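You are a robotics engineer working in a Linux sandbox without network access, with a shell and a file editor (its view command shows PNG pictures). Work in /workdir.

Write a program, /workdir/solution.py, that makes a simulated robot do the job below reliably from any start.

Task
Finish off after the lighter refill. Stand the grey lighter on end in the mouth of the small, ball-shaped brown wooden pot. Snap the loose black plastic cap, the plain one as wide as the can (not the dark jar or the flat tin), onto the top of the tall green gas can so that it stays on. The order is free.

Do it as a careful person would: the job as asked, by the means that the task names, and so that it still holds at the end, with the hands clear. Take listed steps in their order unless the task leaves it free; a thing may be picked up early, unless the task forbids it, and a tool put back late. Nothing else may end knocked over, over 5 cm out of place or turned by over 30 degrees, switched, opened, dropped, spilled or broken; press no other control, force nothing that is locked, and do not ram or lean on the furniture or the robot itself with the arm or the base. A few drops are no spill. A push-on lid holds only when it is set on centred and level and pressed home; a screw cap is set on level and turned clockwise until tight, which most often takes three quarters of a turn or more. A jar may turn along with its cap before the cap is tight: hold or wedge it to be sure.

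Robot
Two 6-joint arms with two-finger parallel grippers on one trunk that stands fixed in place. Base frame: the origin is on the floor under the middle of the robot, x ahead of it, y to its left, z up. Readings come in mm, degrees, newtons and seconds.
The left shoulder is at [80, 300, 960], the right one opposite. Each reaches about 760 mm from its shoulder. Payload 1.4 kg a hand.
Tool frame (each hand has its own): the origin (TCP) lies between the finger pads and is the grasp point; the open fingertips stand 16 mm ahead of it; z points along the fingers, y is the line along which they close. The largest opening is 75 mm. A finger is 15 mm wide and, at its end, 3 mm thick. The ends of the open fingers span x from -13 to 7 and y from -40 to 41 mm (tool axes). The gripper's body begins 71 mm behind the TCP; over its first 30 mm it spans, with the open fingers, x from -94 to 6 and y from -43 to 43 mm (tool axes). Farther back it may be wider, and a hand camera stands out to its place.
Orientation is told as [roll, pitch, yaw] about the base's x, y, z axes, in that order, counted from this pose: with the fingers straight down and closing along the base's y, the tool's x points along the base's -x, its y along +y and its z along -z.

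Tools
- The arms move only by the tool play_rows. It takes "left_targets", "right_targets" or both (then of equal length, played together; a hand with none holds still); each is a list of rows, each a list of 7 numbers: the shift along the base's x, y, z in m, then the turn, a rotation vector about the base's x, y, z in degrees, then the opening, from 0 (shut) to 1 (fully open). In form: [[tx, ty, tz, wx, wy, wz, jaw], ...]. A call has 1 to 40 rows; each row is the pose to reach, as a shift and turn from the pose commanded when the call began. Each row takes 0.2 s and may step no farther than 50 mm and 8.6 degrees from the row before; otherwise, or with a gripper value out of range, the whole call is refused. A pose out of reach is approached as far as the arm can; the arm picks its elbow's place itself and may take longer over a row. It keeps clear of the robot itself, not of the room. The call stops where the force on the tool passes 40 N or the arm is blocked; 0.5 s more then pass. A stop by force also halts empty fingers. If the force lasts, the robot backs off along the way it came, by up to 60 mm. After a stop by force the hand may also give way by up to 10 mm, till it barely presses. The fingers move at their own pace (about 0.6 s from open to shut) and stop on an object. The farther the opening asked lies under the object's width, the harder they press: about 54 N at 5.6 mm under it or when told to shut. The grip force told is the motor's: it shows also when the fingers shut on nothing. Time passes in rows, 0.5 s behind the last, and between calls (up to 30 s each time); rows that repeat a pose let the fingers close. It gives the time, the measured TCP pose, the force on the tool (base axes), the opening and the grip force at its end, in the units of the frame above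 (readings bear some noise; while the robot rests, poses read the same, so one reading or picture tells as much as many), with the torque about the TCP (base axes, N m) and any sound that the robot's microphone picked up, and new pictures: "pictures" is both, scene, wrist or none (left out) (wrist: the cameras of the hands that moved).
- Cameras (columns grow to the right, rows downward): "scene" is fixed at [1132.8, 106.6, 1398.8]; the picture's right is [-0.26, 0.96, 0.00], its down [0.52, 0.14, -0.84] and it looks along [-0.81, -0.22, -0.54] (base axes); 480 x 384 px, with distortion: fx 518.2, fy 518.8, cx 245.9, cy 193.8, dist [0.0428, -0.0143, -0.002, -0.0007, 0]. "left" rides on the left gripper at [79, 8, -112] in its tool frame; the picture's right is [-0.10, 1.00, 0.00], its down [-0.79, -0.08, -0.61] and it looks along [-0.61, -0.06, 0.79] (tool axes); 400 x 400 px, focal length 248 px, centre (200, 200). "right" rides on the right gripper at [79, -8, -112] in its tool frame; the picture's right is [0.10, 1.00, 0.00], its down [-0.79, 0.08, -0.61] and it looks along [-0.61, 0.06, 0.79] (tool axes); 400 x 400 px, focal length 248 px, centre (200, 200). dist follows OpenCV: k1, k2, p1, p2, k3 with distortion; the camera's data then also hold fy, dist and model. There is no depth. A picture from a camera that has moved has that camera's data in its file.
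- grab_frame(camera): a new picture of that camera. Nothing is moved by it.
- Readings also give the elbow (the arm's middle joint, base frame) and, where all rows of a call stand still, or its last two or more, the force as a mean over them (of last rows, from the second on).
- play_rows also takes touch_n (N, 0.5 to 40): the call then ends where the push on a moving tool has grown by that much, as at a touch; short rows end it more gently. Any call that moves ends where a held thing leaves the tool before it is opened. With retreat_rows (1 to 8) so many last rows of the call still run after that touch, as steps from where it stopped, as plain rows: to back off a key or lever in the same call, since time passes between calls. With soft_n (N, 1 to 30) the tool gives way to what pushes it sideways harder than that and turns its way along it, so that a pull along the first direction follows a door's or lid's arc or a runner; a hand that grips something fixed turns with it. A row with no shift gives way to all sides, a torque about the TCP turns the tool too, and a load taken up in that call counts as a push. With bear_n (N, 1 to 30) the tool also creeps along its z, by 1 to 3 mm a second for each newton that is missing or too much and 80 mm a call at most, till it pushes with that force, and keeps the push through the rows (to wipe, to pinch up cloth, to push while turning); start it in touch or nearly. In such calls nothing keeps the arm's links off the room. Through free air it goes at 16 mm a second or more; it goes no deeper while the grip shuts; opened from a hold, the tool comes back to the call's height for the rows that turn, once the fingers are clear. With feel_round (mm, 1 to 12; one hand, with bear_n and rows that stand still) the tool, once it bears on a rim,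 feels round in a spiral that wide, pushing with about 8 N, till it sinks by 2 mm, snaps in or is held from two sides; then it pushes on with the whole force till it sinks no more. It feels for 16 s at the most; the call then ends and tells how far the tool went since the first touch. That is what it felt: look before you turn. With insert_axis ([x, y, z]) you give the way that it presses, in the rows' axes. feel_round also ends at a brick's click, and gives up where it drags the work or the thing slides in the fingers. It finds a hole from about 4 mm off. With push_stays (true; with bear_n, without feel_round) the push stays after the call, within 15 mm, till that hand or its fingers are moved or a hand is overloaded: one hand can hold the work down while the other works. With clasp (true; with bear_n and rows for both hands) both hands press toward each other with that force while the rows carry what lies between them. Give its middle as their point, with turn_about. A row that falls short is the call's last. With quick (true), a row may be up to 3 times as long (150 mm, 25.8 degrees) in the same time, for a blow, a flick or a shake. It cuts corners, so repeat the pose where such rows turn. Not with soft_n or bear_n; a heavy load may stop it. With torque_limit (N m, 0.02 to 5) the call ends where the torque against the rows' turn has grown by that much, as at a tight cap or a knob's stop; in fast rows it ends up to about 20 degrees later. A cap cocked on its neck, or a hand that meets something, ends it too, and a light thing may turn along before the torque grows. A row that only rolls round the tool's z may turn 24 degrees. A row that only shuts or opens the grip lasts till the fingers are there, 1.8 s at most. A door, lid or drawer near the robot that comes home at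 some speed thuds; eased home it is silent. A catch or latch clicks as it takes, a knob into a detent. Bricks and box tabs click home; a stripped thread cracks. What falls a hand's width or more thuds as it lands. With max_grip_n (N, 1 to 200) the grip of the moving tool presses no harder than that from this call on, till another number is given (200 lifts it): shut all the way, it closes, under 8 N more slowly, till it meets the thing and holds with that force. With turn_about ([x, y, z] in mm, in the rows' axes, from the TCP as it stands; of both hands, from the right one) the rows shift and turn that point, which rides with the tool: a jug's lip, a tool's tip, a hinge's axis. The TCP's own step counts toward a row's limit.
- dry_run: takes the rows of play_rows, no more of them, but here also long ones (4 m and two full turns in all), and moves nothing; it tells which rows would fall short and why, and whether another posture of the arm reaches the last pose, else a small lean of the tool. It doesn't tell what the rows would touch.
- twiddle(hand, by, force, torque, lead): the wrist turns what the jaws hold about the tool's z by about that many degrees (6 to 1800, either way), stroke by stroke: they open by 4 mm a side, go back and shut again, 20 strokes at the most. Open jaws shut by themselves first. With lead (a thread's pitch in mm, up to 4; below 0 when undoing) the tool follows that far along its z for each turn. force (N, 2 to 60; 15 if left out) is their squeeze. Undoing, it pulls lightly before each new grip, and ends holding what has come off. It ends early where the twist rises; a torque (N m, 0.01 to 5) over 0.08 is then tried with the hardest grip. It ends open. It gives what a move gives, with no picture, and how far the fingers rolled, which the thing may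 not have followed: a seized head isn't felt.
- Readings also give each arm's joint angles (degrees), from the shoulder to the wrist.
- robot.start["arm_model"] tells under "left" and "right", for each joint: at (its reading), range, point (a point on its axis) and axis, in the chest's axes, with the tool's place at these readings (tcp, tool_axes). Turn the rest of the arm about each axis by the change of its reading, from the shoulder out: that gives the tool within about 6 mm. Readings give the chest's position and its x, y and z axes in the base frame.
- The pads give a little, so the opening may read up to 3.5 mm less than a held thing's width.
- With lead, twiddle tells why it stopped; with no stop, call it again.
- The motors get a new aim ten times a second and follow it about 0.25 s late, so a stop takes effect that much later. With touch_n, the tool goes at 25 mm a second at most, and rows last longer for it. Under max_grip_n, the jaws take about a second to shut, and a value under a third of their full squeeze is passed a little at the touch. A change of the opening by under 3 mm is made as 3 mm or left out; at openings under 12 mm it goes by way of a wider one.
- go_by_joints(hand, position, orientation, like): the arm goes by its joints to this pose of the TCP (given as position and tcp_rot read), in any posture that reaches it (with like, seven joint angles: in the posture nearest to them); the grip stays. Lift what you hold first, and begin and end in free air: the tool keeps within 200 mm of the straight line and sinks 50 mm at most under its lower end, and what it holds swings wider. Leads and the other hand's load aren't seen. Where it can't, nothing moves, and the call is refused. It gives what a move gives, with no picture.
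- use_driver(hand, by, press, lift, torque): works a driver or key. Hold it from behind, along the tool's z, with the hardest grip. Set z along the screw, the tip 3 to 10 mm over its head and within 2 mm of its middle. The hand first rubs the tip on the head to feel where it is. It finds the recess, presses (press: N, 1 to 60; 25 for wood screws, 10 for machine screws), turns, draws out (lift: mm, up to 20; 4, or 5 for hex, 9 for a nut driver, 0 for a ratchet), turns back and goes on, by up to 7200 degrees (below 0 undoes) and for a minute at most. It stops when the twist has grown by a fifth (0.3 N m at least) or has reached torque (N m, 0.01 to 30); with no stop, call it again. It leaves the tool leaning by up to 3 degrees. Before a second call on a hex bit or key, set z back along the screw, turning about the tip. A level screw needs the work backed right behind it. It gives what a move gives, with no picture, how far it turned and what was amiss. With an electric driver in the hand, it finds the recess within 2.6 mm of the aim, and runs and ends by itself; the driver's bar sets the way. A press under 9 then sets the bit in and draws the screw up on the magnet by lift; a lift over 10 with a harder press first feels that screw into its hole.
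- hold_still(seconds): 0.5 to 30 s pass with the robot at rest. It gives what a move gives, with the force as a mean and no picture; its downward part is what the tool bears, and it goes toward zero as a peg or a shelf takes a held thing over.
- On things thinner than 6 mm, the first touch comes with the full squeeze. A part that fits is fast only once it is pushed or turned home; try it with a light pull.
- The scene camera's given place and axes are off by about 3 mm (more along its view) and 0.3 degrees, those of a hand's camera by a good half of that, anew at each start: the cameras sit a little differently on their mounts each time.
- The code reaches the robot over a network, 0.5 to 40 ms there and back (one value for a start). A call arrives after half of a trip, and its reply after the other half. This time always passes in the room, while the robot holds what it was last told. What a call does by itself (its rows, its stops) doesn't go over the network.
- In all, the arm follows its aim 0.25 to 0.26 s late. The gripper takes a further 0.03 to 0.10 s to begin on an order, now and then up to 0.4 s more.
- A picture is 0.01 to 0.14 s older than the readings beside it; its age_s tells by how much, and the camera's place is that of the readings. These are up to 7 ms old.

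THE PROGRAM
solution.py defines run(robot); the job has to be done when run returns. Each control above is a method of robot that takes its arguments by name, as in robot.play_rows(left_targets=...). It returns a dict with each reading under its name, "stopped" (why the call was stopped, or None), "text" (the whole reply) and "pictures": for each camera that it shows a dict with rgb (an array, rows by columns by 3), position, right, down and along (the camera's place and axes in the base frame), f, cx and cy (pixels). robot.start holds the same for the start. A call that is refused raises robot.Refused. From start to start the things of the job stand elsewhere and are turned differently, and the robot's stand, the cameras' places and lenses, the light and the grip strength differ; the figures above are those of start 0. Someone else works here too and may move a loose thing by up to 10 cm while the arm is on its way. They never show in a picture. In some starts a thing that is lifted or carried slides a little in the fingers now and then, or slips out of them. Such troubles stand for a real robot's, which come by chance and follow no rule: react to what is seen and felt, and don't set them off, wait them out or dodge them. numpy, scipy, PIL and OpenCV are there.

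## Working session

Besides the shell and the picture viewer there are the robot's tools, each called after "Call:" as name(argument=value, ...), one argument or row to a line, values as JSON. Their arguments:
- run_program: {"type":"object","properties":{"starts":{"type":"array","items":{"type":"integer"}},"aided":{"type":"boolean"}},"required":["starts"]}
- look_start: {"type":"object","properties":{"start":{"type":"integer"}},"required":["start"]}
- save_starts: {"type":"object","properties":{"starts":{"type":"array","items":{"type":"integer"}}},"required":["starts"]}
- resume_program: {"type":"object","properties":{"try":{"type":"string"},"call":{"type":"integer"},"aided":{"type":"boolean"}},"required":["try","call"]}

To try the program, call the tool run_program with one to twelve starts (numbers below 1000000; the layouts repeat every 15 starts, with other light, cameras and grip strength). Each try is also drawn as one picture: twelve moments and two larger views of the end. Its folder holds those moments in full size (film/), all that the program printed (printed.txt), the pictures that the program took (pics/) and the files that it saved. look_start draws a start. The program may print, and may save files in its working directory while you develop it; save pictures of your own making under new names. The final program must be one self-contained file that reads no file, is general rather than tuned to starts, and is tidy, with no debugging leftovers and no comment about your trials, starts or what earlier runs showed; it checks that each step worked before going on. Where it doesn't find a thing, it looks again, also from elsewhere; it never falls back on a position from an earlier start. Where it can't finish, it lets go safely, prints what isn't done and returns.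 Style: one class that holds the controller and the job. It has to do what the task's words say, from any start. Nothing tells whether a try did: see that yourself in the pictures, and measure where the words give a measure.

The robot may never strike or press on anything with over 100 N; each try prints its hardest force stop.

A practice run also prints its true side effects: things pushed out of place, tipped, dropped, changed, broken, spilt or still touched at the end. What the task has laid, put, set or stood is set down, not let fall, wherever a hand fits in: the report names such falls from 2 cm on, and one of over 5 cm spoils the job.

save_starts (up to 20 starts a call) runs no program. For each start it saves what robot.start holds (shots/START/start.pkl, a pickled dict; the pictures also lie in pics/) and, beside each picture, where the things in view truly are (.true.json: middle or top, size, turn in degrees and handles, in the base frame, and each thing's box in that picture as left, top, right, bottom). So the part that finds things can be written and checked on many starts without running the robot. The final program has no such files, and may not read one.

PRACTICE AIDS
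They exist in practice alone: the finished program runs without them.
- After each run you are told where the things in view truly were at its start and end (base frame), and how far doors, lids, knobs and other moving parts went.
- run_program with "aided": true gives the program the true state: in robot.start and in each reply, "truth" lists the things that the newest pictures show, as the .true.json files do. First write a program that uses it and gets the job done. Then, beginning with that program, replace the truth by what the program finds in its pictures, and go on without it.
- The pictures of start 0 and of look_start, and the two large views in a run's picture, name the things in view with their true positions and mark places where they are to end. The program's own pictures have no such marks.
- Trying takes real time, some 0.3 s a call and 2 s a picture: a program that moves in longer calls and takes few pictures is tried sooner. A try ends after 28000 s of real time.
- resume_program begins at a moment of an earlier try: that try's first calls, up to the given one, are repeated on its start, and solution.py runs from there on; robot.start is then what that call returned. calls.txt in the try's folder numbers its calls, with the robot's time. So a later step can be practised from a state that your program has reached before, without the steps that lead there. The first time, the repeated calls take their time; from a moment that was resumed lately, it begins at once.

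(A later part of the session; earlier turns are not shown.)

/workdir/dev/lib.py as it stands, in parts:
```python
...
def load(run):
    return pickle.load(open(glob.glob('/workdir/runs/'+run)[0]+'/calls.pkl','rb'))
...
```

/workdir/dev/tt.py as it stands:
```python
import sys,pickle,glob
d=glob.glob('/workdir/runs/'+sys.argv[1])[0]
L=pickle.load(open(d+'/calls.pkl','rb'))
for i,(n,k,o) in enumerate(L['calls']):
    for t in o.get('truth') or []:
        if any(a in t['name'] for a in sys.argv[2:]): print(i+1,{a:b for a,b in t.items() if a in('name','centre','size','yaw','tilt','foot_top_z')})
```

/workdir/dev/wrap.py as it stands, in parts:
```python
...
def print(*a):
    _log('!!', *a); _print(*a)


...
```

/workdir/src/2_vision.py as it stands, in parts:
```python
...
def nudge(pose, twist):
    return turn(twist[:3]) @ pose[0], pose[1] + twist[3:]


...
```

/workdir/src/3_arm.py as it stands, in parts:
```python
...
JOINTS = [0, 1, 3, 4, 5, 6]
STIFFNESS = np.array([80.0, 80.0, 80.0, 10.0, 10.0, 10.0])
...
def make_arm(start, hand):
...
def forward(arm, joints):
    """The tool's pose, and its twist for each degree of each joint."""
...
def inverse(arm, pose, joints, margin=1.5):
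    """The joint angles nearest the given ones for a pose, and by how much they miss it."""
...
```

```bash
cd /workdir; grep -v torch runs/013_start4/log.txt | sed -n '20,200p' | cut -c1-190; python3 dev/tt.py 013_start4 'can cap' butane | cut -c1-150 | awk '$1>14 && $1<50' | sed 's/.size.: \[[^]]*\], //' | awk '{k=$0; sub(/^[0-9]+/,"",k); if(!(k in s)) print; s[k]=1}'
```

```text
   [9 right] track cap ok merit 0.81 match 0.81 shown 1.00 sur 0.8 tw [0.0, 0.2, 0.2, 1.3, 1.0, 0.2] at [598.0, -47.8, 778.5] err [-2.0, 2.2]
== settle ['right']
   [10 right] track cap ok merit 0.80 match 0.80 shown 1.00 sur 0.7 tw [0.0, 0.0, -0.2, -0.1, 0.0, -0.5] at [597.9, -47.7, 778.5] err [-2.1, 2.3]
#11 t=19.1 play_rows right n=3 {'max_grip_n': 8} [596.7, -51.4, 789.4] [-1.3, -53.7, 24.8] w 49.3 F [-4.9, -1.9, 2.1]  
#12 t=20.5 play_rows right n=4  [597.9, -50.8, 818.0] [-1.2, -54.2, 24.8] w 49.3 F [0.1, 0.6, -3.9]  
   [13] grip cap merit 0.77 match 0.77 shown 0.67 tw [0.1, 1.1, 0.0, 0.3, -0.9, 1.1] foot [17.8, -0.9, 23.3] axis [-0.807, 0.004, -0.591]
== seat_cap ['right']
== find ['can']
#14 t=25.0 play_rows right n=18  [438.9, 61.5, 1001.3] [-0.9, -54.8, 43.3] w 49.3 F [3.5, 3.8, 1.1]  
   [15] grip cap merit 0.90 match 0.90 shown 0.67 tw [-0.4, 0.6, 0.2, 0.4, 1.0, -0.6] foot [18.3, 0.1, 22.7] axis [-0.813, -0.002, -0.582]
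   [15 right] track can ok merit 0.87 match 0.87 shown 0.48 sur 1.0 tw [0.5, 0.2, -0.2, -0.6, 1.5, 3.1] at [496.1, 115.0, 862.4] err [-2.9, 2.0]
#16 t=27.1 play_rows right n=5  [487.5, 103.2, 1005.7] [-1.6, -55.2, 44.1] w 49.3 F [-7.3, -5.9, -2.9]  
   [17] grip cap merit 0.89 match 0.89 shown 0.67 tw [0.5, 0.2, -0.2, 0.3, -0.6, 0.0] foot [18.6, -0.5, 22.8] axis [-0.815, 0.005, -0.58]
   [17 right] track can ok merit 0.85 match 0.85 shown 0.43 sur 1.3 tw [0.3, 0.5, 1.8, 1.6, -0.0, -0.2] at [496.7, 114.5, 862.4] err [-2.3, 1.5]
#18 t=29.3 play_rows right n=4  [497.5, 110.2, 993.1] [-0.7, -55.7, 43.5] w 53.0 F [-2.7, -1.3, 0.2]  
== settle ['right']
   [19] grip cap merit 0.67 match 0.67 shown 0.69 tw [-0.2, -1.2, 0.3, -0.6, 0.3, -0.6] foot [18.0, -0.2, 22.1] axis [-0.802, -0.001, -0.597]
   [19 right] track can ok merit 0.87 match 0.88 shown 0.40 sur 0.5 tw [0.0, 0.2, -0.5, 0.1, -0.3, 0.8] at [496.9, 114.7, 862.4] err [-2.1, 1.7]
#20 t=30.4 play_rows right n=1  [496.0, 112.2, 990.1] [-1.1, -54.4, 43.9] w 53.0 F [-1.8, -1.5, -0.5]  
   [21] grip cap merit 0.65 match 0.65 shown 0.70 tw [-0.0, -4.7, 0.4, 4.6, -1.4, -4.3] foot [22.6, -1.6, 17.8] axis [-0.75, -0.006, -0.661]
   [21 right] track can ok merit 0.83 match 0.87 shown 0.39 sur 1.2 tw [-0.1, -0.1, -0.1, -1.5, 0.8, 1.1] at [496.7, 114.5, 862.4] err [-2.3, 1.5]
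#22 t=31.9 play_rows right n=2  [500.9, 118.5, 992.9] [-1.3, -49.6, 43.9] w 53.0 F [-11.2, -10.3, -4.6]  
   [23] grip cap merit 0.60 match 0.60 shown 0.68 tw [0.2, 3.8, -0.2, -4.1, -0.0, 2.9] foot [18.5, -1.6, 20.7] axis [-0.792, -0.001, -0.61]
   [23 right] track can ok merit 0.84 match 0.84 shown 0.43 sur 0.5 tw [-0.1, 0.0, 0.1, 0.4, -0.2, 1.4] at [497.0, 114.8, 862.4] err [-2.0, 1.8]
#24 t=33.0 play_rows right n=1  [497.4, 116.4, 990.1] [-1.2, -48.3, 43.9] w 53.0 F [3.7, 2.9, 2.6]  
   [25] grip cap merit 0.63 match 0.63 shown 0.70 tw [-0.3, -3.0, 0.3, 2.7, 0.0, -1.5] foot [21.2, -1.6, 19.2] axis [-0.759, -0.008, -0.651]
   [25 right] track can ok merit 0.80 match 0.80 shown 0.43 sur 0.6 tw [0.0, -0.1, 0.1, -0.9, 0.1, 0.9] at [496.9, 114.7, 862.4] err [-2.1, 1.7]
#26 t=34.4 play_rows right n=2  [498.8, 117.4, 978.2] [-1.5, -49.7, 44.0] w 53.0 F [10.4, 9.4, 2.2]  
== settle ['right']
   [27] grip cap merit 0.62 match 0.62 shown 0.70 tw [0.3, 3.5, -0.3, 0.6, 0.3, -2.1] foot [21.9, -1.3, 17.1] axis [-0.797, -0.001, -0.604]
   [27 right] track can ok merit 0.82 match 0.82 shown 0.43 sur 1.4 tw [-0.2, 0.1, -0.1, 0.8, 0.9, 2.5] at [496.9, 115.0, 862.4] err [-2.1, 2.0]
#28 t=35.5 play_rows right n=1  [498.9, 118.0, 978.4] [-1.9, -50.4, 44.3] w 53.0 F [2.1, 1.9, 0.0]  
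   [29] grip cap merit 0.73 match 0.73 shown 0.69 tw [0.5, 2.6, -0.4, -3.1, -0.1, 5.1] foot [18.8, -1.5, 22.2] axis [-0.823, 0.009, -0.567]
   [29 right] track can ok merit 0.84 match 0.84 shown 0.43 sur 0.6 tw [-0.1, 0.1, -0.1, -0.2, 0.3, 0.9] at [496.9, 115.1, 862.4] err [-3.1, 1.1]
#30 t=36.8 play_rows right n=2  [495.7, 114.4, 980.8] [-0.5, -56.4, 43.4] w 53.0 F [0.3, 0.8, 0.0]  
   [31] grip cap merit 0.61 match 0.61 shown 0.69 tw [0.1, -0.1, 0.1, 0.4, 0.1, -0.0] foot [19.1, -1.3, 22.2] axis [-0.822, 0.009, -0.569]
   [31 right] track can ok merit 0.81 match 0.87 shown 0.38 sur 0.9 tw [0.4, 0.3, -0.1, 0.8, 0.5, -0.8] at [497.1, 115.0, 862.4] err [-1.9, 2.0]
#32 t=37.9 play_rows right n=1  [494.1, 111.4, 978.9] [-0.7, -56.0, 43.4] w 53.0 F [-0.1, -0.7, -1.4]  
   [33] grip cap merit 0.65 match 0.65 shown 0.68 tw [-0.4, -3.9, 0.6, 1.1, -0.8, -3.2] foot [20.3, -2.1, 19.0] axis [-0.781, -0.004, -0.624]
   [33 right] track can ok merit 0.83 match 0.85 shown 0.39 sur 0.9 tw [0.2, 0.0, -0.1, 0.7, -0.6, -0.5] at [497.1, 114.9, 862.4] err [-1.9, 1.9]
#34 t=39.0 play_rows right n=1  [497.4, 114.0, 983.1] [-0.8, -57.3, 43.4] w 53.0 F [-3.6, -3.9, -1.5]  
   [35] grip cap merit 0.66 match 0.66 shown 0.69 tw [0.1, 1.1, -0.1, 2.1, 0.5, -2.7] foot [22.4, -1.6, 16.3] axis [-0.793, -0.002, -0.609]
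   [35 right] track can ok merit 0.82 match 0.91 shown 0.38 sur 0.3 tw [0.2, 0.0, -0.1, 0.1, 0.1, -0.2] at [497.1, 114.9, 862.4] err [-1.9, 1.9]
#36 t=40.3 play_rows right n=1  [502.4, 116.4, 983.5] [-1.0, -54.0, 43.5] w 53.0 F [-8.5, -8.9, -2.0]  
   [37] grip cap merit 0.65 match 0.65 shown 0.70 tw [-0.2, 0.6, 0.0, -1.9, -0.6, 2.9] foot [20.5, -2.2, 19.2] axis [-0.799, -0.005, -0.601]
   [37 right] track can ok merit 0.88 match 0.88 shown 0.40 sur 0.6 tw [-0.0, 0.1, -0.1, 0.9, -0.6, -0.1] at [497.3, 115.0, 862.4] err [-2.7, 2.0]
#38 t=41.5 play_rows right n=1  [499.0, 115.9, 974.7] [-1.6, -53.8, 44.3] w 53.0 F [-1.7, -2.5, -1.1]  
   [39] grip cap merit 0.84 match 0.84 shown 0.69 tw [-0.0, 1.0, -0.2, 2.5, 0.7, -3.6] foot [22.9, -1.6, 15.6] axis [-0.809, -0.003, -0.588]
   [39 right] track can ok merit 0.81 match 0.85 shown 0.39 sur 2.3 tw [-0.2, 0.3, 0.6, -0.6, 2.7, 1.8] at [497.3, 115.2, 862.4] err [-3.7, 0.2]
#40 t=42.5 play_rows right n=1  [501.6, 118.1, 978.1] [-1.2, -54.6, 43.9] w 53.0 F [-5.3, -5.7, -0.6]  
!! setback: the right hand does not settle
== seat_cap ['right']
== find ['can']
#41 t=43.9 play_rows right n=4  [448.2, 68.9, 1004.8] [-0.9, -54.9, 44.0] w 53.0 F [4.3, 4.6, 2.3]  
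   [42] grip cap merit 0.82 match 0.82 shown 0.66 tw [0.4, 2.3, -0.2, -0.6, -0.1, -2.2] foot [22.4, -1.6, 13.4] axis [-0.833, 0.004, -0.554]
   [42 right] track can ok merit 0.67 match 0.67 shown 0.47 sur 2.0 tw [0.3, 0.1, 0.0, -0.9, -0.7, 8.2] at [496.4, 114.4, 862.4] err [-3.6, 1.4]
#43 t=45.8 play_rows right n=5  [497.7, 111.1, 1008.1] [0.0, -57.2, 42.3] w 53.0 F [-7.1, -7.0, -3.6]  
   [44] grip cap merit 0.78 match 0.78 shown 0.71 tw [0.6, 0.7, -0.5, -2.9, -0.6, 8.5] foot [19.5, -2.2, 21.9] axis [-0.839, 0.017, -0.543]
   [44 right] track can ok merit 0.78 match 0.81 shown 0.39 sur 1.3 tw [-0.3, 0.2, 0.1, 1.0, -2.9, -2.9] at [496.7, 114.5, 862.4] err [-3.3, 1.5]
#45 t=47.4 play_rows right n=3  [497.7, 111.0, 995.2] [0.7, -57.6, 42.0] w 53.0 F [6.8, 6.3, 2.1]  
== settle ['right']
   [46] grip cap merit 0.75 match 0.75 shown 0.73 tw [0.3, -0.4, -0.2, -0.1, -0.5, 0.8] foot [19.3, -2.6, 22.7] axis [-0.835, 0.023, -0.549]
   [46 right] track can ok merit 0.84 match 0.87 shown 0.39 sur 0.5 tw [0.3, -0.0, -0.2, 0.2, 1.2, -0.4] at [496.7, 114.4, 862.4] err [-3.3, 1.4]
#47 t=48.5 play_rows right n=1  [496.4, 110.6, 991.1] [2.3, -57.3, 40.6] w 53.0 F [1.7, 1.9, 0.6]  
   [48] grip cap merit 0.60 match 0.60 shown 0.71 tw [-0.4, -7.7, 0.6, 0.1, 0.3, -2.1] foot [19.4, -2.3, 20.5] axis [-0.754, 0.011, -0.657]
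   [48 right] track can ok merit 0.79 match 0.87 shown 0.38 sur 0.6 tw [0.2, 0.1, -0.1, 0.2, 1.0, -0.4] at [496.7, 114.4, 862.4] err [-3.3, 1.4]
#49 t=49.8 play_rows right n=2  [499.1, 116.6, 990.5] [0.8, -49.6, 42.2] w 53.0 F [-7.4, -8.4, -3.6]  
   [50] grip cap merit 0.71 match 0.71 shown 0.69 tw [-0.3, 0.6, 0.9, 4.7, 1.5, -6.6] foot [24.1, -0.8, 13.9] axis [-0.761, -0.003, -0.648]
   [50 right] track can ok merit 0.79 match 0.79 shown 0.42 sur 0.8 tw [-0.2, -0.0, 0.1, -1.3, 1.3, -0.1] at [496.6, 114.5, 862.4] err [-3.4, 1.5]
#51 t=50.8 play_rows right n=1  [502.7, 122.3, 988.7] [-1.0, -49.8, 44.0] w 53.0 F [-6.3, -7.3, -3.3]  
   [52] grip cap merit 0.70 match 0.70 shown 0.68 tw [-0.1, 0.6, 0.1, 1.0, 0.2, -1.2] foot [25.1, -0.7, 12.8] axis [-0.768, -0.006, -0.64]
   [52 right] track can ok merit 0.85 match 0.85 shown 0.42 sur 0.6 tw [-0.2, -0.1, -0.0, 0.6, 0.2, 0.5] at [496.7, 114.7, 862.4] err [-3.3, 1.7]
#53 t=51.9 play_rows right n=1  [505.3, 123.2, 991.3] [-1.6, -50.6, 44.2] w 53.0 F [4.1, 3.7, 2.4]  
   [54] grip cap merit 0.68 match 0.68 shown 0.71 tw [-0.4, -2.5, 0.3, 0.9, -0.2, 0.6] foot [26.0, -0.9, 13.3] axis [-0.739, -0.015, -0.673]
   [54 right] track can ok merit 0.83 match 0.83 shown 0.40 sur 0.7 tw [-0.1, 0.0, 0.1, 0.2, 0.2, 1.0] at [496.7, 114.7, 862.4] err [-3.3, 1.7]
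#55 t=53.4 play_rows right n=3  [506.9, 125.6, 983.2] [-2.5, -49.2, 44.8] w 53.0 F [-5.7, -5.7, -1.0]  
== settle ['right']
   [56] grip cap merit 0.67 match 0.67 shown 0.68 tw [0.9, 6.9, -0.9, -3.3, 1.0, 2.3] foot [22.7, 0.1, 15.6] axis [-0.814, 0.007, -0.58]
   [56 right] track can ok merit 0.84 match 0.84 shown 0.43 sur 0.5 tw [-0.1, 0.1, -0.1, 0.3, 0.1, 0.5] at [496.9, 114.9, 862.4] err [-4.1, 1.9]
#57 t=54.8 play_rows right n=2  [505.0, 119.9, 985.1] [-1.0, -56.6, 43.5] w 53.0 F [8.2, 8.0, 3.3]  
   [58] grip cap merit 0.75 match 0.75 shown 0.67 tw [-0.9, -1.6, 1.1, 2.0, -1.3, -3.8] foot [24.7, -1.2, 11.8] axis [-0.798, -0.018, -0.603]
   [58 right] track can ok merit 0.79 match 0.87 shown 0.38 sur 1.2 tw [0.5, 0.0, 0.0, 1.2, -1.4, 0.3] at [497.0, 114.7, 862.4] err [-3.0, 2.7]
#59 t=55.9 play_rows right n=1  [506.1, 122.3, 983.7] [-2.1, -54.8, 44.4] w 53.0 F [-7.1, -7.8, -1.2]  
   [60] grip cap merit 0.70 match 0.70 shown 0.64 tw [-0.9, -2.0, 1.1, -2.7, 0.3, -2.6] foot [22.0, -0.9, 9.1] axis [-0.775, -0.043, -0.63]
   [60 right] track can ok merit 0.84 match 0.85 shown 0.40 sur 1.0 tw [0.3, 0.5, -0.2, -1.1, 1.3, -0.3] at [497.0, 114.7, 862.4] err [-4.0, 2.7]
#61 t=57.4 play_rows right n=2  [507.2, 122.3, 971.8] [-5.3, -51.5, 47.0] w 52.0 F [-8.3, -10.1, -1.6]  
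   [62] grip cap merit 0.54 match 0.54 shown 0.64 tw [0.1, 14.1, -0.7, 0.5, -0.3, 1.1] foot [22.5, -1.2, 10.2] axis [-0.906, -0.032, -0.422]
   [62 right] track can ok merit 0.85 match 0.85 shown 0.42 sur 1.7 tw [0.3, -0.1, -0.0, 0.2, -2.8, -0.4] at [496.9, 114.3, 862.4] err [-4.1, 6.3]
#63 t=58.9 play_rows right n=3  [502.6, 115.1, 973.0] [-6.0, -65.4, 47.9] w 51.7 F [4.9, 5.6, 1.3]  
   [64] grip cap merit 0.53 match 0.53 shown 0.65 tw [0.0, 13.6, -0.2, 3.5, 0.3, -4.8] foot [26.0, -0.8, 5.4] axis [-0.98, -0.028, -0.197]
   [64 right] track can ok merit 0.58 match 0.77 shown 0.34 sur 2.0 tw [0.2, -0.4, 0.1, -2.0, -5.6, 0.1] at [497.0, 113.9, 862.4] err [-1.0, 6.9]
#65 t=60.5 play_rows right n=3  [497.5, 109.8, 975.8] [-10.4, -79.1, 52.9] w 51.7 F [6.6, 6.5, -1.3]  
   [66] grip cap merit 0.59 match 0.59 shown 0.64 tw [-0.5, -8.4, 1.1, -2.1, -0.9, 1.0] foot [24.0, -1.8, 6.4] axis [-0.94, -0.049, -0.338]
   [66 right] search can NO merit 0.38 match 0.38 shown 0.43 sur 1.8 tw [0.8, 0.3, 2.5, -9.1, -15.3, 6.2] at [497.0, 113.9, 862.4] err [-1.0, 6.9]
!! setback: the can is not where it was
== fetch_lighter []
== find ['lighter']
== plan_lay ['right']
== overlook ['right']
#67 t=65.7 play_rows right n=17  [448.8, -256.0, 990.3] [-0.4, -3.9, -0.2] w 49.6 F [-11.5, -0.9, -5.0]  
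   [68] grip cap merit 0.76 match 0.76 shown 0.65 tw [1.0, 11.0, -2.1, 0.1, 0.8, 0.4] foot [24.0, -0.9, 6.8] axis [-0.988, -0.009, -0.153]
   [68 right] track pot ok merit 0.95 match 0.95 shown 0.58 sur 1.2 tw [-0.5, 0.5, 2.0, -3.5, -3.2, -3.4] at [497.6, -192.4, 785.0] err [-3.4, 2.6]
#69 t=69.3 play_rows right n=3 {'max_grip_n': 200} [448.7, -256.2, 990.5] [-0.3, -3.9, -0.2] w 41.8 F [-0.5, -0.1, 0.6]  
== take ['right', 'lighter']
#70 t=73.5 play_rows right n=18  [449.1, 41.0, 847.5] [-0.5, -49.1, 5.3] w 42.2 F [1.4, 0.4, 3.3]  
   [71] grip cap merit 0.59 match 0.59 shown 0.59 tw [-0.1, 2.7, 0.7, -0.5, -1.2, 0.8] foot [23.5, -2.1, 7.6] axis [-0.994, -0.021, -0.106]
   [71 right] track lighter ok merit 0.73 match 0.73 shown 1.00 sur 3.0 tw [1.2, 0.6, -2.7, -2.0, -7.6, -1.8] at [477.4, 44.0, 767.3] hd 3.4 err [-0.6, 11.0] 0.0
#72 t=75.3 play_rows right n=4  [478.7, 42.3, 816.5] [0.8, -51.0, 1.3] w 42.2 F [-4.0, -2.1, 4.8]  thud
   [73] grip cap merit 0.65 match 0.65 shown 0.59 tw [-0.0, 2.3, -0.8, -1.8, 0.4, 2.1] foot [21.7, -1.7, 9.7] axis [-0.998, -0.008, -0.066]
   [73 right] track lighter ok merit 0.62 match 0.83 shown 0.84 sur 5.0 tw [-1.2, -0.7, -1.0, 9.4, -0.8, 2.1] at [478.9, 44.4, 767.3] hd 2.9 err [-10.1, 9.4] 1.0
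#74 t=76.6 play_rows right n=2  [498.1, 50.8, 814.2] [3.8, -53.6, -1.3] w 42.2 F [-3.1, -1.7, 9.1]  
   [75] grip cap merit 0.75 match 0.75 shown 0.60 tw [-0.1, 1.7, -1.3, -1.4, 0.9, 1.5] foot [20.3, -0.8, 11.2] axis [-0.999, 0.015, -0.036]
   [75 right] track lighter NO merit 0.26 match 0.38 shown 0.85 sur 5.3 tw [0.1, -0.1, -0.7, 0.5, 4.1, 7.1] at [478.9, 44.4, 767.3] hd 2.9 err [-32.1, 0.4] 3.0
   [75 right] search lighter ok merit 0.81 match 0.81 shown 0.86 sur 2.1 tw [-2.0, -0.4, -5.2, -3.3, 0.9, -2.2] at [501.7, 54.0, 767.3] hd 4.8 err [-9.3, 10.0] 3.0
!! setback: the lighter has moved
== fetch_lighter []
== find ['lighter']
== plan_lay ['right']
== overlook ['right']
!! setback: the right arm finds no free way
== park ['right']
#76 t=85.8 play_rows right n=25  [372.7, -320.6, 968.9] [-3.7, -0.1, 2.6] w 42.2 F [-4.5, 0.6, -2.2]  
15 {'name': 'butane can', 'centre': [499.0, 113.0, 857.0], 'yaw': -75.0, 'tilt': 0, 'foot_top_z': [761.0, 953.0]}
15 {'name': 'can cap', 'centre': [442.0, 63.0, 988.0], 'yaw': 19.0, 'tilt': 1, 'foot_top_z': [969.0, 1006.0]}
16 {'name': 'can cap', 'centre': [490.0, 107.0, 992.0], 'yaw': 20.0, 'tilt': 1, 'foot_top_z': [973.0, 1011.0]}
18 {'name': 'can cap', 'centre': [500.0, 114.0, 980.0], 'yaw': 20.0, 'tilt': 2, 'foot_top_z': [960.0, 999.0]}
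20 {'name': 'can cap', 'centre': [500.0, 113.0, 976.0], 'yaw': 20.0, 'tilt': 0, 'foot_top_z': [958.0, 994.0]}
22 {'name': 'can cap', 'centre': [504.0, 120.0, 979.0], 'yaw': 20.0, 'tilt': 4, 'foot_top_z': [958.0, 999.0]}
24 {'name': 'can cap', 'centre': [501.0, 117.0, 975.0], 'yaw': 20.0, 'tilt': 6, 'foot_top_z': [954.0, 997.0]}
26 {'name': 'butane can', 'centre': [500.0, 114.0, 857.0], 'yaw': -75.0, 'tilt': 1, 'foot_top_z': [760.0, 954.0]}
26 {'name': 'can cap', 'centre': [502.0, 118.0, 962.0], 'yaw': 20.0, 'tilt': 4, 'foot_top_z': [942.0, 983.0]}
27 {'name': 'butane can', 'centre': [499.0, 113.0, 857.0], 'yaw': -75.0, 'tilt': 1, 'foot_top_z': [760.0, 953.0]}
28 {'name': 'can cap', 'centre': [503.0, 118.0, 963.0], 'yaw': 20.0, 'tilt': 4, 'foot_top_z': [943.0, 983.0]}
30 {'name': 'butane can', 'centre': [499.0, 113.0, 857.0], 'yaw': -75.0, 'tilt': 0, 'foot_top_z': [760.0, 953.0]}
30 {'name': 'can cap', 'centre': [499.0, 117.0, 966.0], 'yaw': 20.0, 'tilt': 2, 'foot_top_z': [947.0, 986.0]}
32 {'name': 'can cap', 'centre': [497.0, 114.0, 965.0], 'yaw': 20.0, 'tilt': 2, 'foot_top_z': [946.0, 984.0]}
34 {'name': 'can cap', 'centre': [500.0, 117.0, 969.0], 'yaw': 20.0, 'tilt': 3, 'foot_top_z': [949.0, 989.0]}
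36 {'name': 'butane can', 'centre': [500.0, 113.0, 857.0], 'yaw': -75.0, 'tilt': 1, 'foot_top_z': [760.0, 954.0]}
36 {'name': 'can cap', 'centre': [505.0, 119.0, 970.0], 'yaw': 20.0, 'tilt': 0, 'foot_top_z': [952.0, 988.0]}
38 {'name': 'butane can', 'centre': [501.0, 115.0, 857.0], 'yaw': -74.0, 'tilt': 1, 'foot_top_z': [760.0, 954.0]}
38 {'name': 'can cap', 'centre': [503.0, 117.0, 960.0], 'yaw': 20.0, 'tilt': 1, 'foot_top_z': [942.0, 979.0]}
40 {'name': 'butane can', 'centre': [501.0, 115.0, 857.0], 'yaw': -74.0, 'tilt': 2, 'foot_top_z': [760.0, 955.0]}
40 {'name': 'can cap', 'centre': [506.0, 119.0, 964.0], 'yaw': 20.0, 'tilt': 1, 'foot_top_z': [946.0, 983.0]}
41 {'name': 'butane can', 'centre': [503.0, 115.0, 857.0], 'yaw': -74.0, 'tilt': 2, 'foot_top_z': [760.0, 955.0]}
41 {'name': 'can cap', 'centre': [452.0, 70.0, 991.0], 'yaw': 20.0, 'tilt': 0, 'foot_top_z': [973.0, 1009.0]}
42 {'name': 'butane can', 'centre': [500.0, 113.0, 857.0], 'yaw': -74.0, 'tilt': 0, 'foot_top_z': [760.0, 953.0]}
43 {'name': 'butane can', 'centre': [500.0, 113.0, 857.0], 'yaw': -74.0, 'tilt': 0, 'foot_top_z': [761.0, 953.0]}
43 {'name': 'can cap', 'centre': [500.0, 115.0, 995.0], 'yaw': 20.0, 'tilt': 3, 'foot_top_z': [975.0, 1015.0]}
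45 {'name': 'can cap', 'centre': [500.0, 114.0, 981.0], 'yaw': 20.0, 'tilt': 3, 'foot_top_z': [961.0, 1001.0]}
47 {'name': 'can cap', 'centre': [499.0, 114.0, 977.0], 'yaw': 20.0, 'tilt': 3, 'foot_top_z': [958.0, 997.0]}
49 {'name': 'can cap', 'centre': [503.0, 117.0, 977.0], 'yaw': 20.0, 'tilt': 5, 'foot_top_z': [956.0, 997.0]}
```

```bash
cd /workdir; cat dev/m1.py | head -60; cat > dev/jl.py <<'EOF'
from lib import *
L=load(sys.argv[1]); hand='right'; arm=make_arm(L['start'],hand)
J=lambda o:np.array(o[hand+'_joint angles'])[JOINTS]
def tau(o):
    Jm=forward(arm,J(o))[1]; F=np.array(o[hand+'_force']);T=np.array(o[hand+'_wrist_torque'])
    return np.degrees((Jm[:3].T@T+np.degrees(Jm[3:]).T@F/1000)/STIFFNESS)
cmd=forward(arm,J(L['start']))[0]; qc=J(L['start']); prev=J(L['start'])
for i,(n,k,o) in enumerate(L['calls']):
    if hand+'_targets' in k:
        r=np.array(k[hand+'_targets'][-1]); cmd=nudge(cmd,np.r_[r[3:6],r[:3]*1000]); qc=inverse(arm,cmd,J(o),-5)[0]
        print(f'{i+1:3d} moved',np.array2string(J(o)-prev,formatter={'float':lambda x:'%6.1f'%x}),'cmd-act',np.array2string(qc-J(o),formatter={'float':lambda x:'%5.2f'%x}),'tau/k',np.array2string(tau(o),formatter={'float':lambda x:'%5.2f'%x})); prev=J(o)
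EOF
cd dev; python3 jl.py 013_start4
```

```text
import pickle
def run(robot):
    o=robot.start; h='right'; arm=make_arm(o,h); lag=np.zeros(6); D=[]; rng=np.random.default_rng(1)
    rd=lambda o:(Rotation.from_euler('xyz',o[h+'_tcp_rot'],degrees=True).as_matrix()@DOWNWARD,np.array(o[h+'_position']))
    jq=lambda o:np.array(o[h+'_joint angles'])[JOINTS]
    def go(goal,hold=0):
        nonlocal o,lag
        q0=q=jq(o); here=forward(arm,q)[0]; tw=twist_between(rd(o),goal); base=forward(arm,q+lag)[0]; l0=lag
        n=int(max(np.linalg.norm(tw[:3])/5,np.linalg.norm(tw[3:])/22))+1; rows=[]
        for i in range(n):
            q1,m=inverse(arm,nudge(here,tw*(i+1)/n),q); lag=np.clip(lag+15*(q1-q),-PLAY,PLAY); q=q1
            t=twist_between(base,forward(arm,q+lag)[0]); rows.append([*(t[3:]/1000),*t[:3],1.])
        o=robot.play_rows(right_targets=rows+rows[-1:]*hold)
        dc=q+lag-q0-l0; dr=jq(o)-q0; D.append((q0,q-q0,l0,dc,dr,twist_between(goal,rd(o))))
        lag=np.clip(l0+dc-dr,-PLAY,PLAY)
        return D[-1][-1]
    E=[]
    for c,a in (([480,-230,930],(10,45)),([560,-230,900],(10,64)),([450,-270,880],(75,-22))):
        go((attitude(*a),np.array(c,float)))
        for k in range(6):
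            g=(attitude(*(a+rng.normal(size=2)*1.5)),c+rng.normal(size=3)*[6,6,10])
            E.append([np.linalg.norm(go(g)[3:]) for i in range(4)])
    print(np.round(np.percentile(E,[50,90,100],axis=0),1).tolist())
    pickle.dump(D,open('D.pkl','wb'))
  2 moved [  26.9   12.4  -51.1   19.0    0.1    2.2] cmd-act [ 0.32  0.62 -0.31  0.20  0.56 -0.06] tau/k [-0.07  1.03  1.52 10.18 -0.15  0.07]
  4 moved [  -1.5   -3.2   55.7  -84.8    1.6   -2.2] cmd-act [-0.28  0.92  0.15 -0.18  0.05 -0.04] tau/k [ 0.16 -0.85 -1.08 -4.19 -0.18 -0.03]
  6 moved [  -0.2    8.3   -4.5   -3.9    0.0    0.4] cmd-act [-0.30  0.74 -0.22 -1.16 -0.42  0.07] tau/k [ 0.05 -0.43  0.97  5.35  0.29 -0.25]
  8 moved [  -0.2    7.2   -2.5   -6.1   -0.4    0.1] cmd-act [-0.17  0.84 -0.38 -0.66 -0.34  0.08] tau/k [ 0.38 -0.10 -0.10 -0.09 -0.66  0.03]
 11 moved [   0.0    0.0   -0.1   -0.1    0.0    0.0] cmd-act [-0.17  0.84 -0.28 -0.56 -0.34  0.08] tau/k [ 0.11 -0.19  0.74  3.59  0.01  0.13]
 12 moved [   0.0   -3.6   -0.5    3.7   -0.1    0.0] cmd-act [-0.17 -0.92 -0.60  0.49 -0.24  0.08] tau/k [ 0.23  1.48  0.88  2.71 -0.55 -0.11]
 14 moved [  18.8  -29.6    3.1   25.9    0.0    0.2] cmd-act [ 0.16 -0.76  0.19 -0.27  0.21 -0.06] tau/k [ 0.17 -0.20 -1.06 -5.86 -0.76  0.06]
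 16 moved [  -0.4   14.5  -21.7    6.8   -0.3   -0.7] cmd-act [-0.23  0.52 -0.26 -0.04 -0.40 -0.21] tau/k [ 0.23  0.82  2.01 11.70 -0.12  0.48]
 18 moved [  -0.4    2.9   -1.4   -2.0   -0.7    0.1] cmd-act [-0.22  0.57 -0.12 -0.43 -0.44  0.31] tau/k [ 0.39 -0.09  0.37  3.09 -0.69  0.00]
 20 moved [   0.3    1.0   -1.9    2.2    0.2   -0.1] cmd-act [ 0.10  0.87 -1.11  0.83  0.16  0.04] tau/k [ 0.11  0.14  0.44  2.72 -0.48 -0.06]
 22 moved [   0.3    7.3  -15.9   13.5    0.5    0.2] cmd-act [ 0.16  0.86 -1.01  0.77  0.01  0.14] tau/k [ 0.09  1.52  2.99 20.09 -0.13  0.29]
 24 moved [   0.0    0.2   -0.6    1.6   -0.1    0.0] cmd-act [ 0.16  0.66 -0.41  0.56  0.11  0.14] tau/k [-0.20 -0.94 -1.23 -7.04  0.60 -0.24]
 26 moved [   0.1   -1.6    6.3   -6.2    0.3    0.0] cmd-act [ 0.22 -1.04  0.75 -0.82  0.12 -0.26] tau/k [-0.19 -0.66 -2.33 -16.49  0.21  0.29]
 28 moved [   0.1   -0.4    1.2   -1.3    0.2   -0.2] cmd-act [ 0.12 -0.64 -0.45 -0.23 -0.08 -0.06] tau/k [-0.01  0.06 -0.34 -2.83 -0.07 -0.16]
 30 moved [  -0.3   -6.4   14.0  -13.6   -0.9    0.4] cmd-act [-0.38 -1.07  0.60 -0.74 -0.51  0.07] tau/k [ 0.15  0.02 -0.10 -0.66 -0.49  0.39]
 32 moved [  -0.1   -0.5    0.8    0.0    0.2    0.0] cmd-act [-0.28 -0.58 -0.19  0.22  0.16  0.06] tau/k [-0.12  0.52  0.45  1.50 -0.13 -0.21]
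 34 moved [   0.0    0.0    0.0   -1.4    0.1    0.0] cmd-act [-0.28 -0.57 -0.20 -0.55  0.05  0.06] tau/k [-0.15  0.49  1.14  6.19  0.28 -0.05]
 36 moved [  -0.1    3.9   -8.6    8.1    0.0   -0.2] cmd-act [-0.30  0.95 -0.51  0.45  0.01 -0.07] tau/k [-0.24  0.57  2.13 13.83  0.14  0.02]
 38 moved [   0.2   -0.6    2.7   -2.0    0.1   -0.3] cmd-act [ 0.25 -0.70  0.07  0.19  0.31 -0.09] tau/k [-0.23  0.37  0.68  3.58  0.07 -0.05]
 40 moved [  -0.1    0.3   -0.7   -0.3   -0.2    0.2] cmd-act [ 0.08  0.93 -0.83 -0.47 -0.24  0.19] tau/k [-0.22  0.23  1.30  9.02  0.55 -0.16]
 41 moved [   0.0  -18.2   21.8   -4.0   -0.3    0.0] cmd-act [ 0.31 -0.68  0.23 -0.31  0.11  0.35] tau/k [ 0.12 -0.58 -1.54 -8.00 -0.17  0.08]
 43 moved [  -0.3   14.0  -20.0    3.8    0.2    0.7] cmd-act [-0.15  0.72 -0.53  0.16  0.14  0.34] tau/k [-0.08  1.10  2.26 12.77  0.10 -0.24]
 45 moved [  -0.2   -0.2    3.7   -3.8   -0.5    0.1] cmd-act [-0.23 -0.70  0.66 -0.95 -0.57  0.30] tau/k [-0.02 -0.55 -1.77 -10.25  0.04 -0.11]
 47 moved [  -0.1    0.0    0.7   -0.5   -0.6    0.6] cmd-act [-0.20 -0.55  0.27 -0.10 -0.43  0.12] tau/k [ 0.08 -0.22 -0.55 -3.26  0.09 -0.17]
 49 moved [   0.4    8.5  -19.1   18.3    0.4   -0.5] cmd-act [ 0.19  0.75 -0.46  0.23  0.08 -0.22] tau/k [-0.38  1.19  2.27 14.67  0.56 -0.45]
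 51 moved [   0.4    1.9   -2.7    0.6    0.7   -0.9] cmd-act [ 0.23  0.41 -0.09 -0.14  0.40 -0.12] tau/k [-0.39  1.17  2.01 13.03  0.71 -0.15]
 53 moved [   0.0    0.0   -0.1   -0.7    0.5   -0.1] cmd-act [ 0.23  0.41  0.01 -0.26  0.37 -0.02] tau/k [-0.07 -0.80 -1.22 -7.29 -0.02  0.19]
 55 moved [   0.3    2.4   -3.2    2.2    0.7   -0.2] cmd-act [ 0.18  0.99 -0.32  0.73  0.28 -0.20] tau/k [-0.05  0.33  1.22  9.91 -0.12 -0.02]
 57 moved [  -0.6   -9.0   19.7  -18.2   -1.0    0.5] cmd-act [-0.29 -0.24  0.64  1.03 -0.47  0.16] tau/k [ 0.09 -1.10 -2.42 -13.72 -0.33  0.15]
 59 moved [   0.3    2.1   -4.4    4.2    0.6   -0.4] cmd-act [ 0.26  1.48 -0.39  1.63  0.29 -0.38] tau/k [-0.36  0.27  1.63 11.17  0.82  0.10]
 61 moved [   0.5    3.2   -4.8    4.8    1.5   -1.4] cmd-act [ 0.19  1.24 -0.20  1.72  0.02  0.17] tau/k [-0.65  0.49  2.06 14.49  1.44 -0.63]
 63 moved [  -0.5  -10.6   27.4  -30.7   -0.8    0.0] cmd-act [-0.22 -0.54  1.00  0.68 -0.70  0.37] tau/k [ 0.30 -0.41 -1.45 -6.86 -0.64  0.01]
 65 moved [  -0.3   -2.9   16.7  -27.6   -1.1    0.0] cmd-act [-0.23 -0.34  0.70  0.70 -0.50  0.19] tau/k [ 0.06  0.73 -0.91 -2.27 -0.07  0.08]
 67 moved [ -37.5    5.4  -48.4  118.4   -0.5    7.9] cmd-act [-0.36  0.77 -0.79  0.39  0.36 -0.22] tau/k [ 0.10  1.07  2.29 15.15 -0.70 -0.14]
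 69 moved [  -0.1    0.1   -0.2    0.2    0.0    0.1] cmd-act [-0.26  0.67 -0.59  0.19  0.36 -0.32] tau/k [-0.01 -0.19 -0.04  0.68 -0.07 -0.02]
 70 moved [  42.8    1.0   42.2  -79.1   31.0   25.7] cmd-act [ 0.24  1.00 -0.09  0.37  0.72  0.20] tau/k [-0.20 -1.21 -1.02 -3.14  0.92 -0.17]
 72 moved [  -2.0    7.5   -3.9   -5.3    1.1    0.3] cmd-act [-0.46  1.74  0.03  0.79 -0.26  0.17] tau/k [ 0.39 -1.30 -0.09  1.71  0.77 -0.64]
 74 moved [  -0.8    2.9   -2.7   -3.8    0.2   -0.9] cmd-act [-0.41  3.29  0.59  3.42 -1.52  0.27] tau/k [ 0.23 -3.07 -1.38 -2.78  2.61 -0.40]
 76 moved [ -47.3  -28.6   -4.5   77.8  -29.4  -35.3] cmd-act [-0.09  0.54 -0.52  0.22 -0.13 -0.19] tau/k [ 0.05  0.42  1.10  5.55 -0.59  0.36]
```

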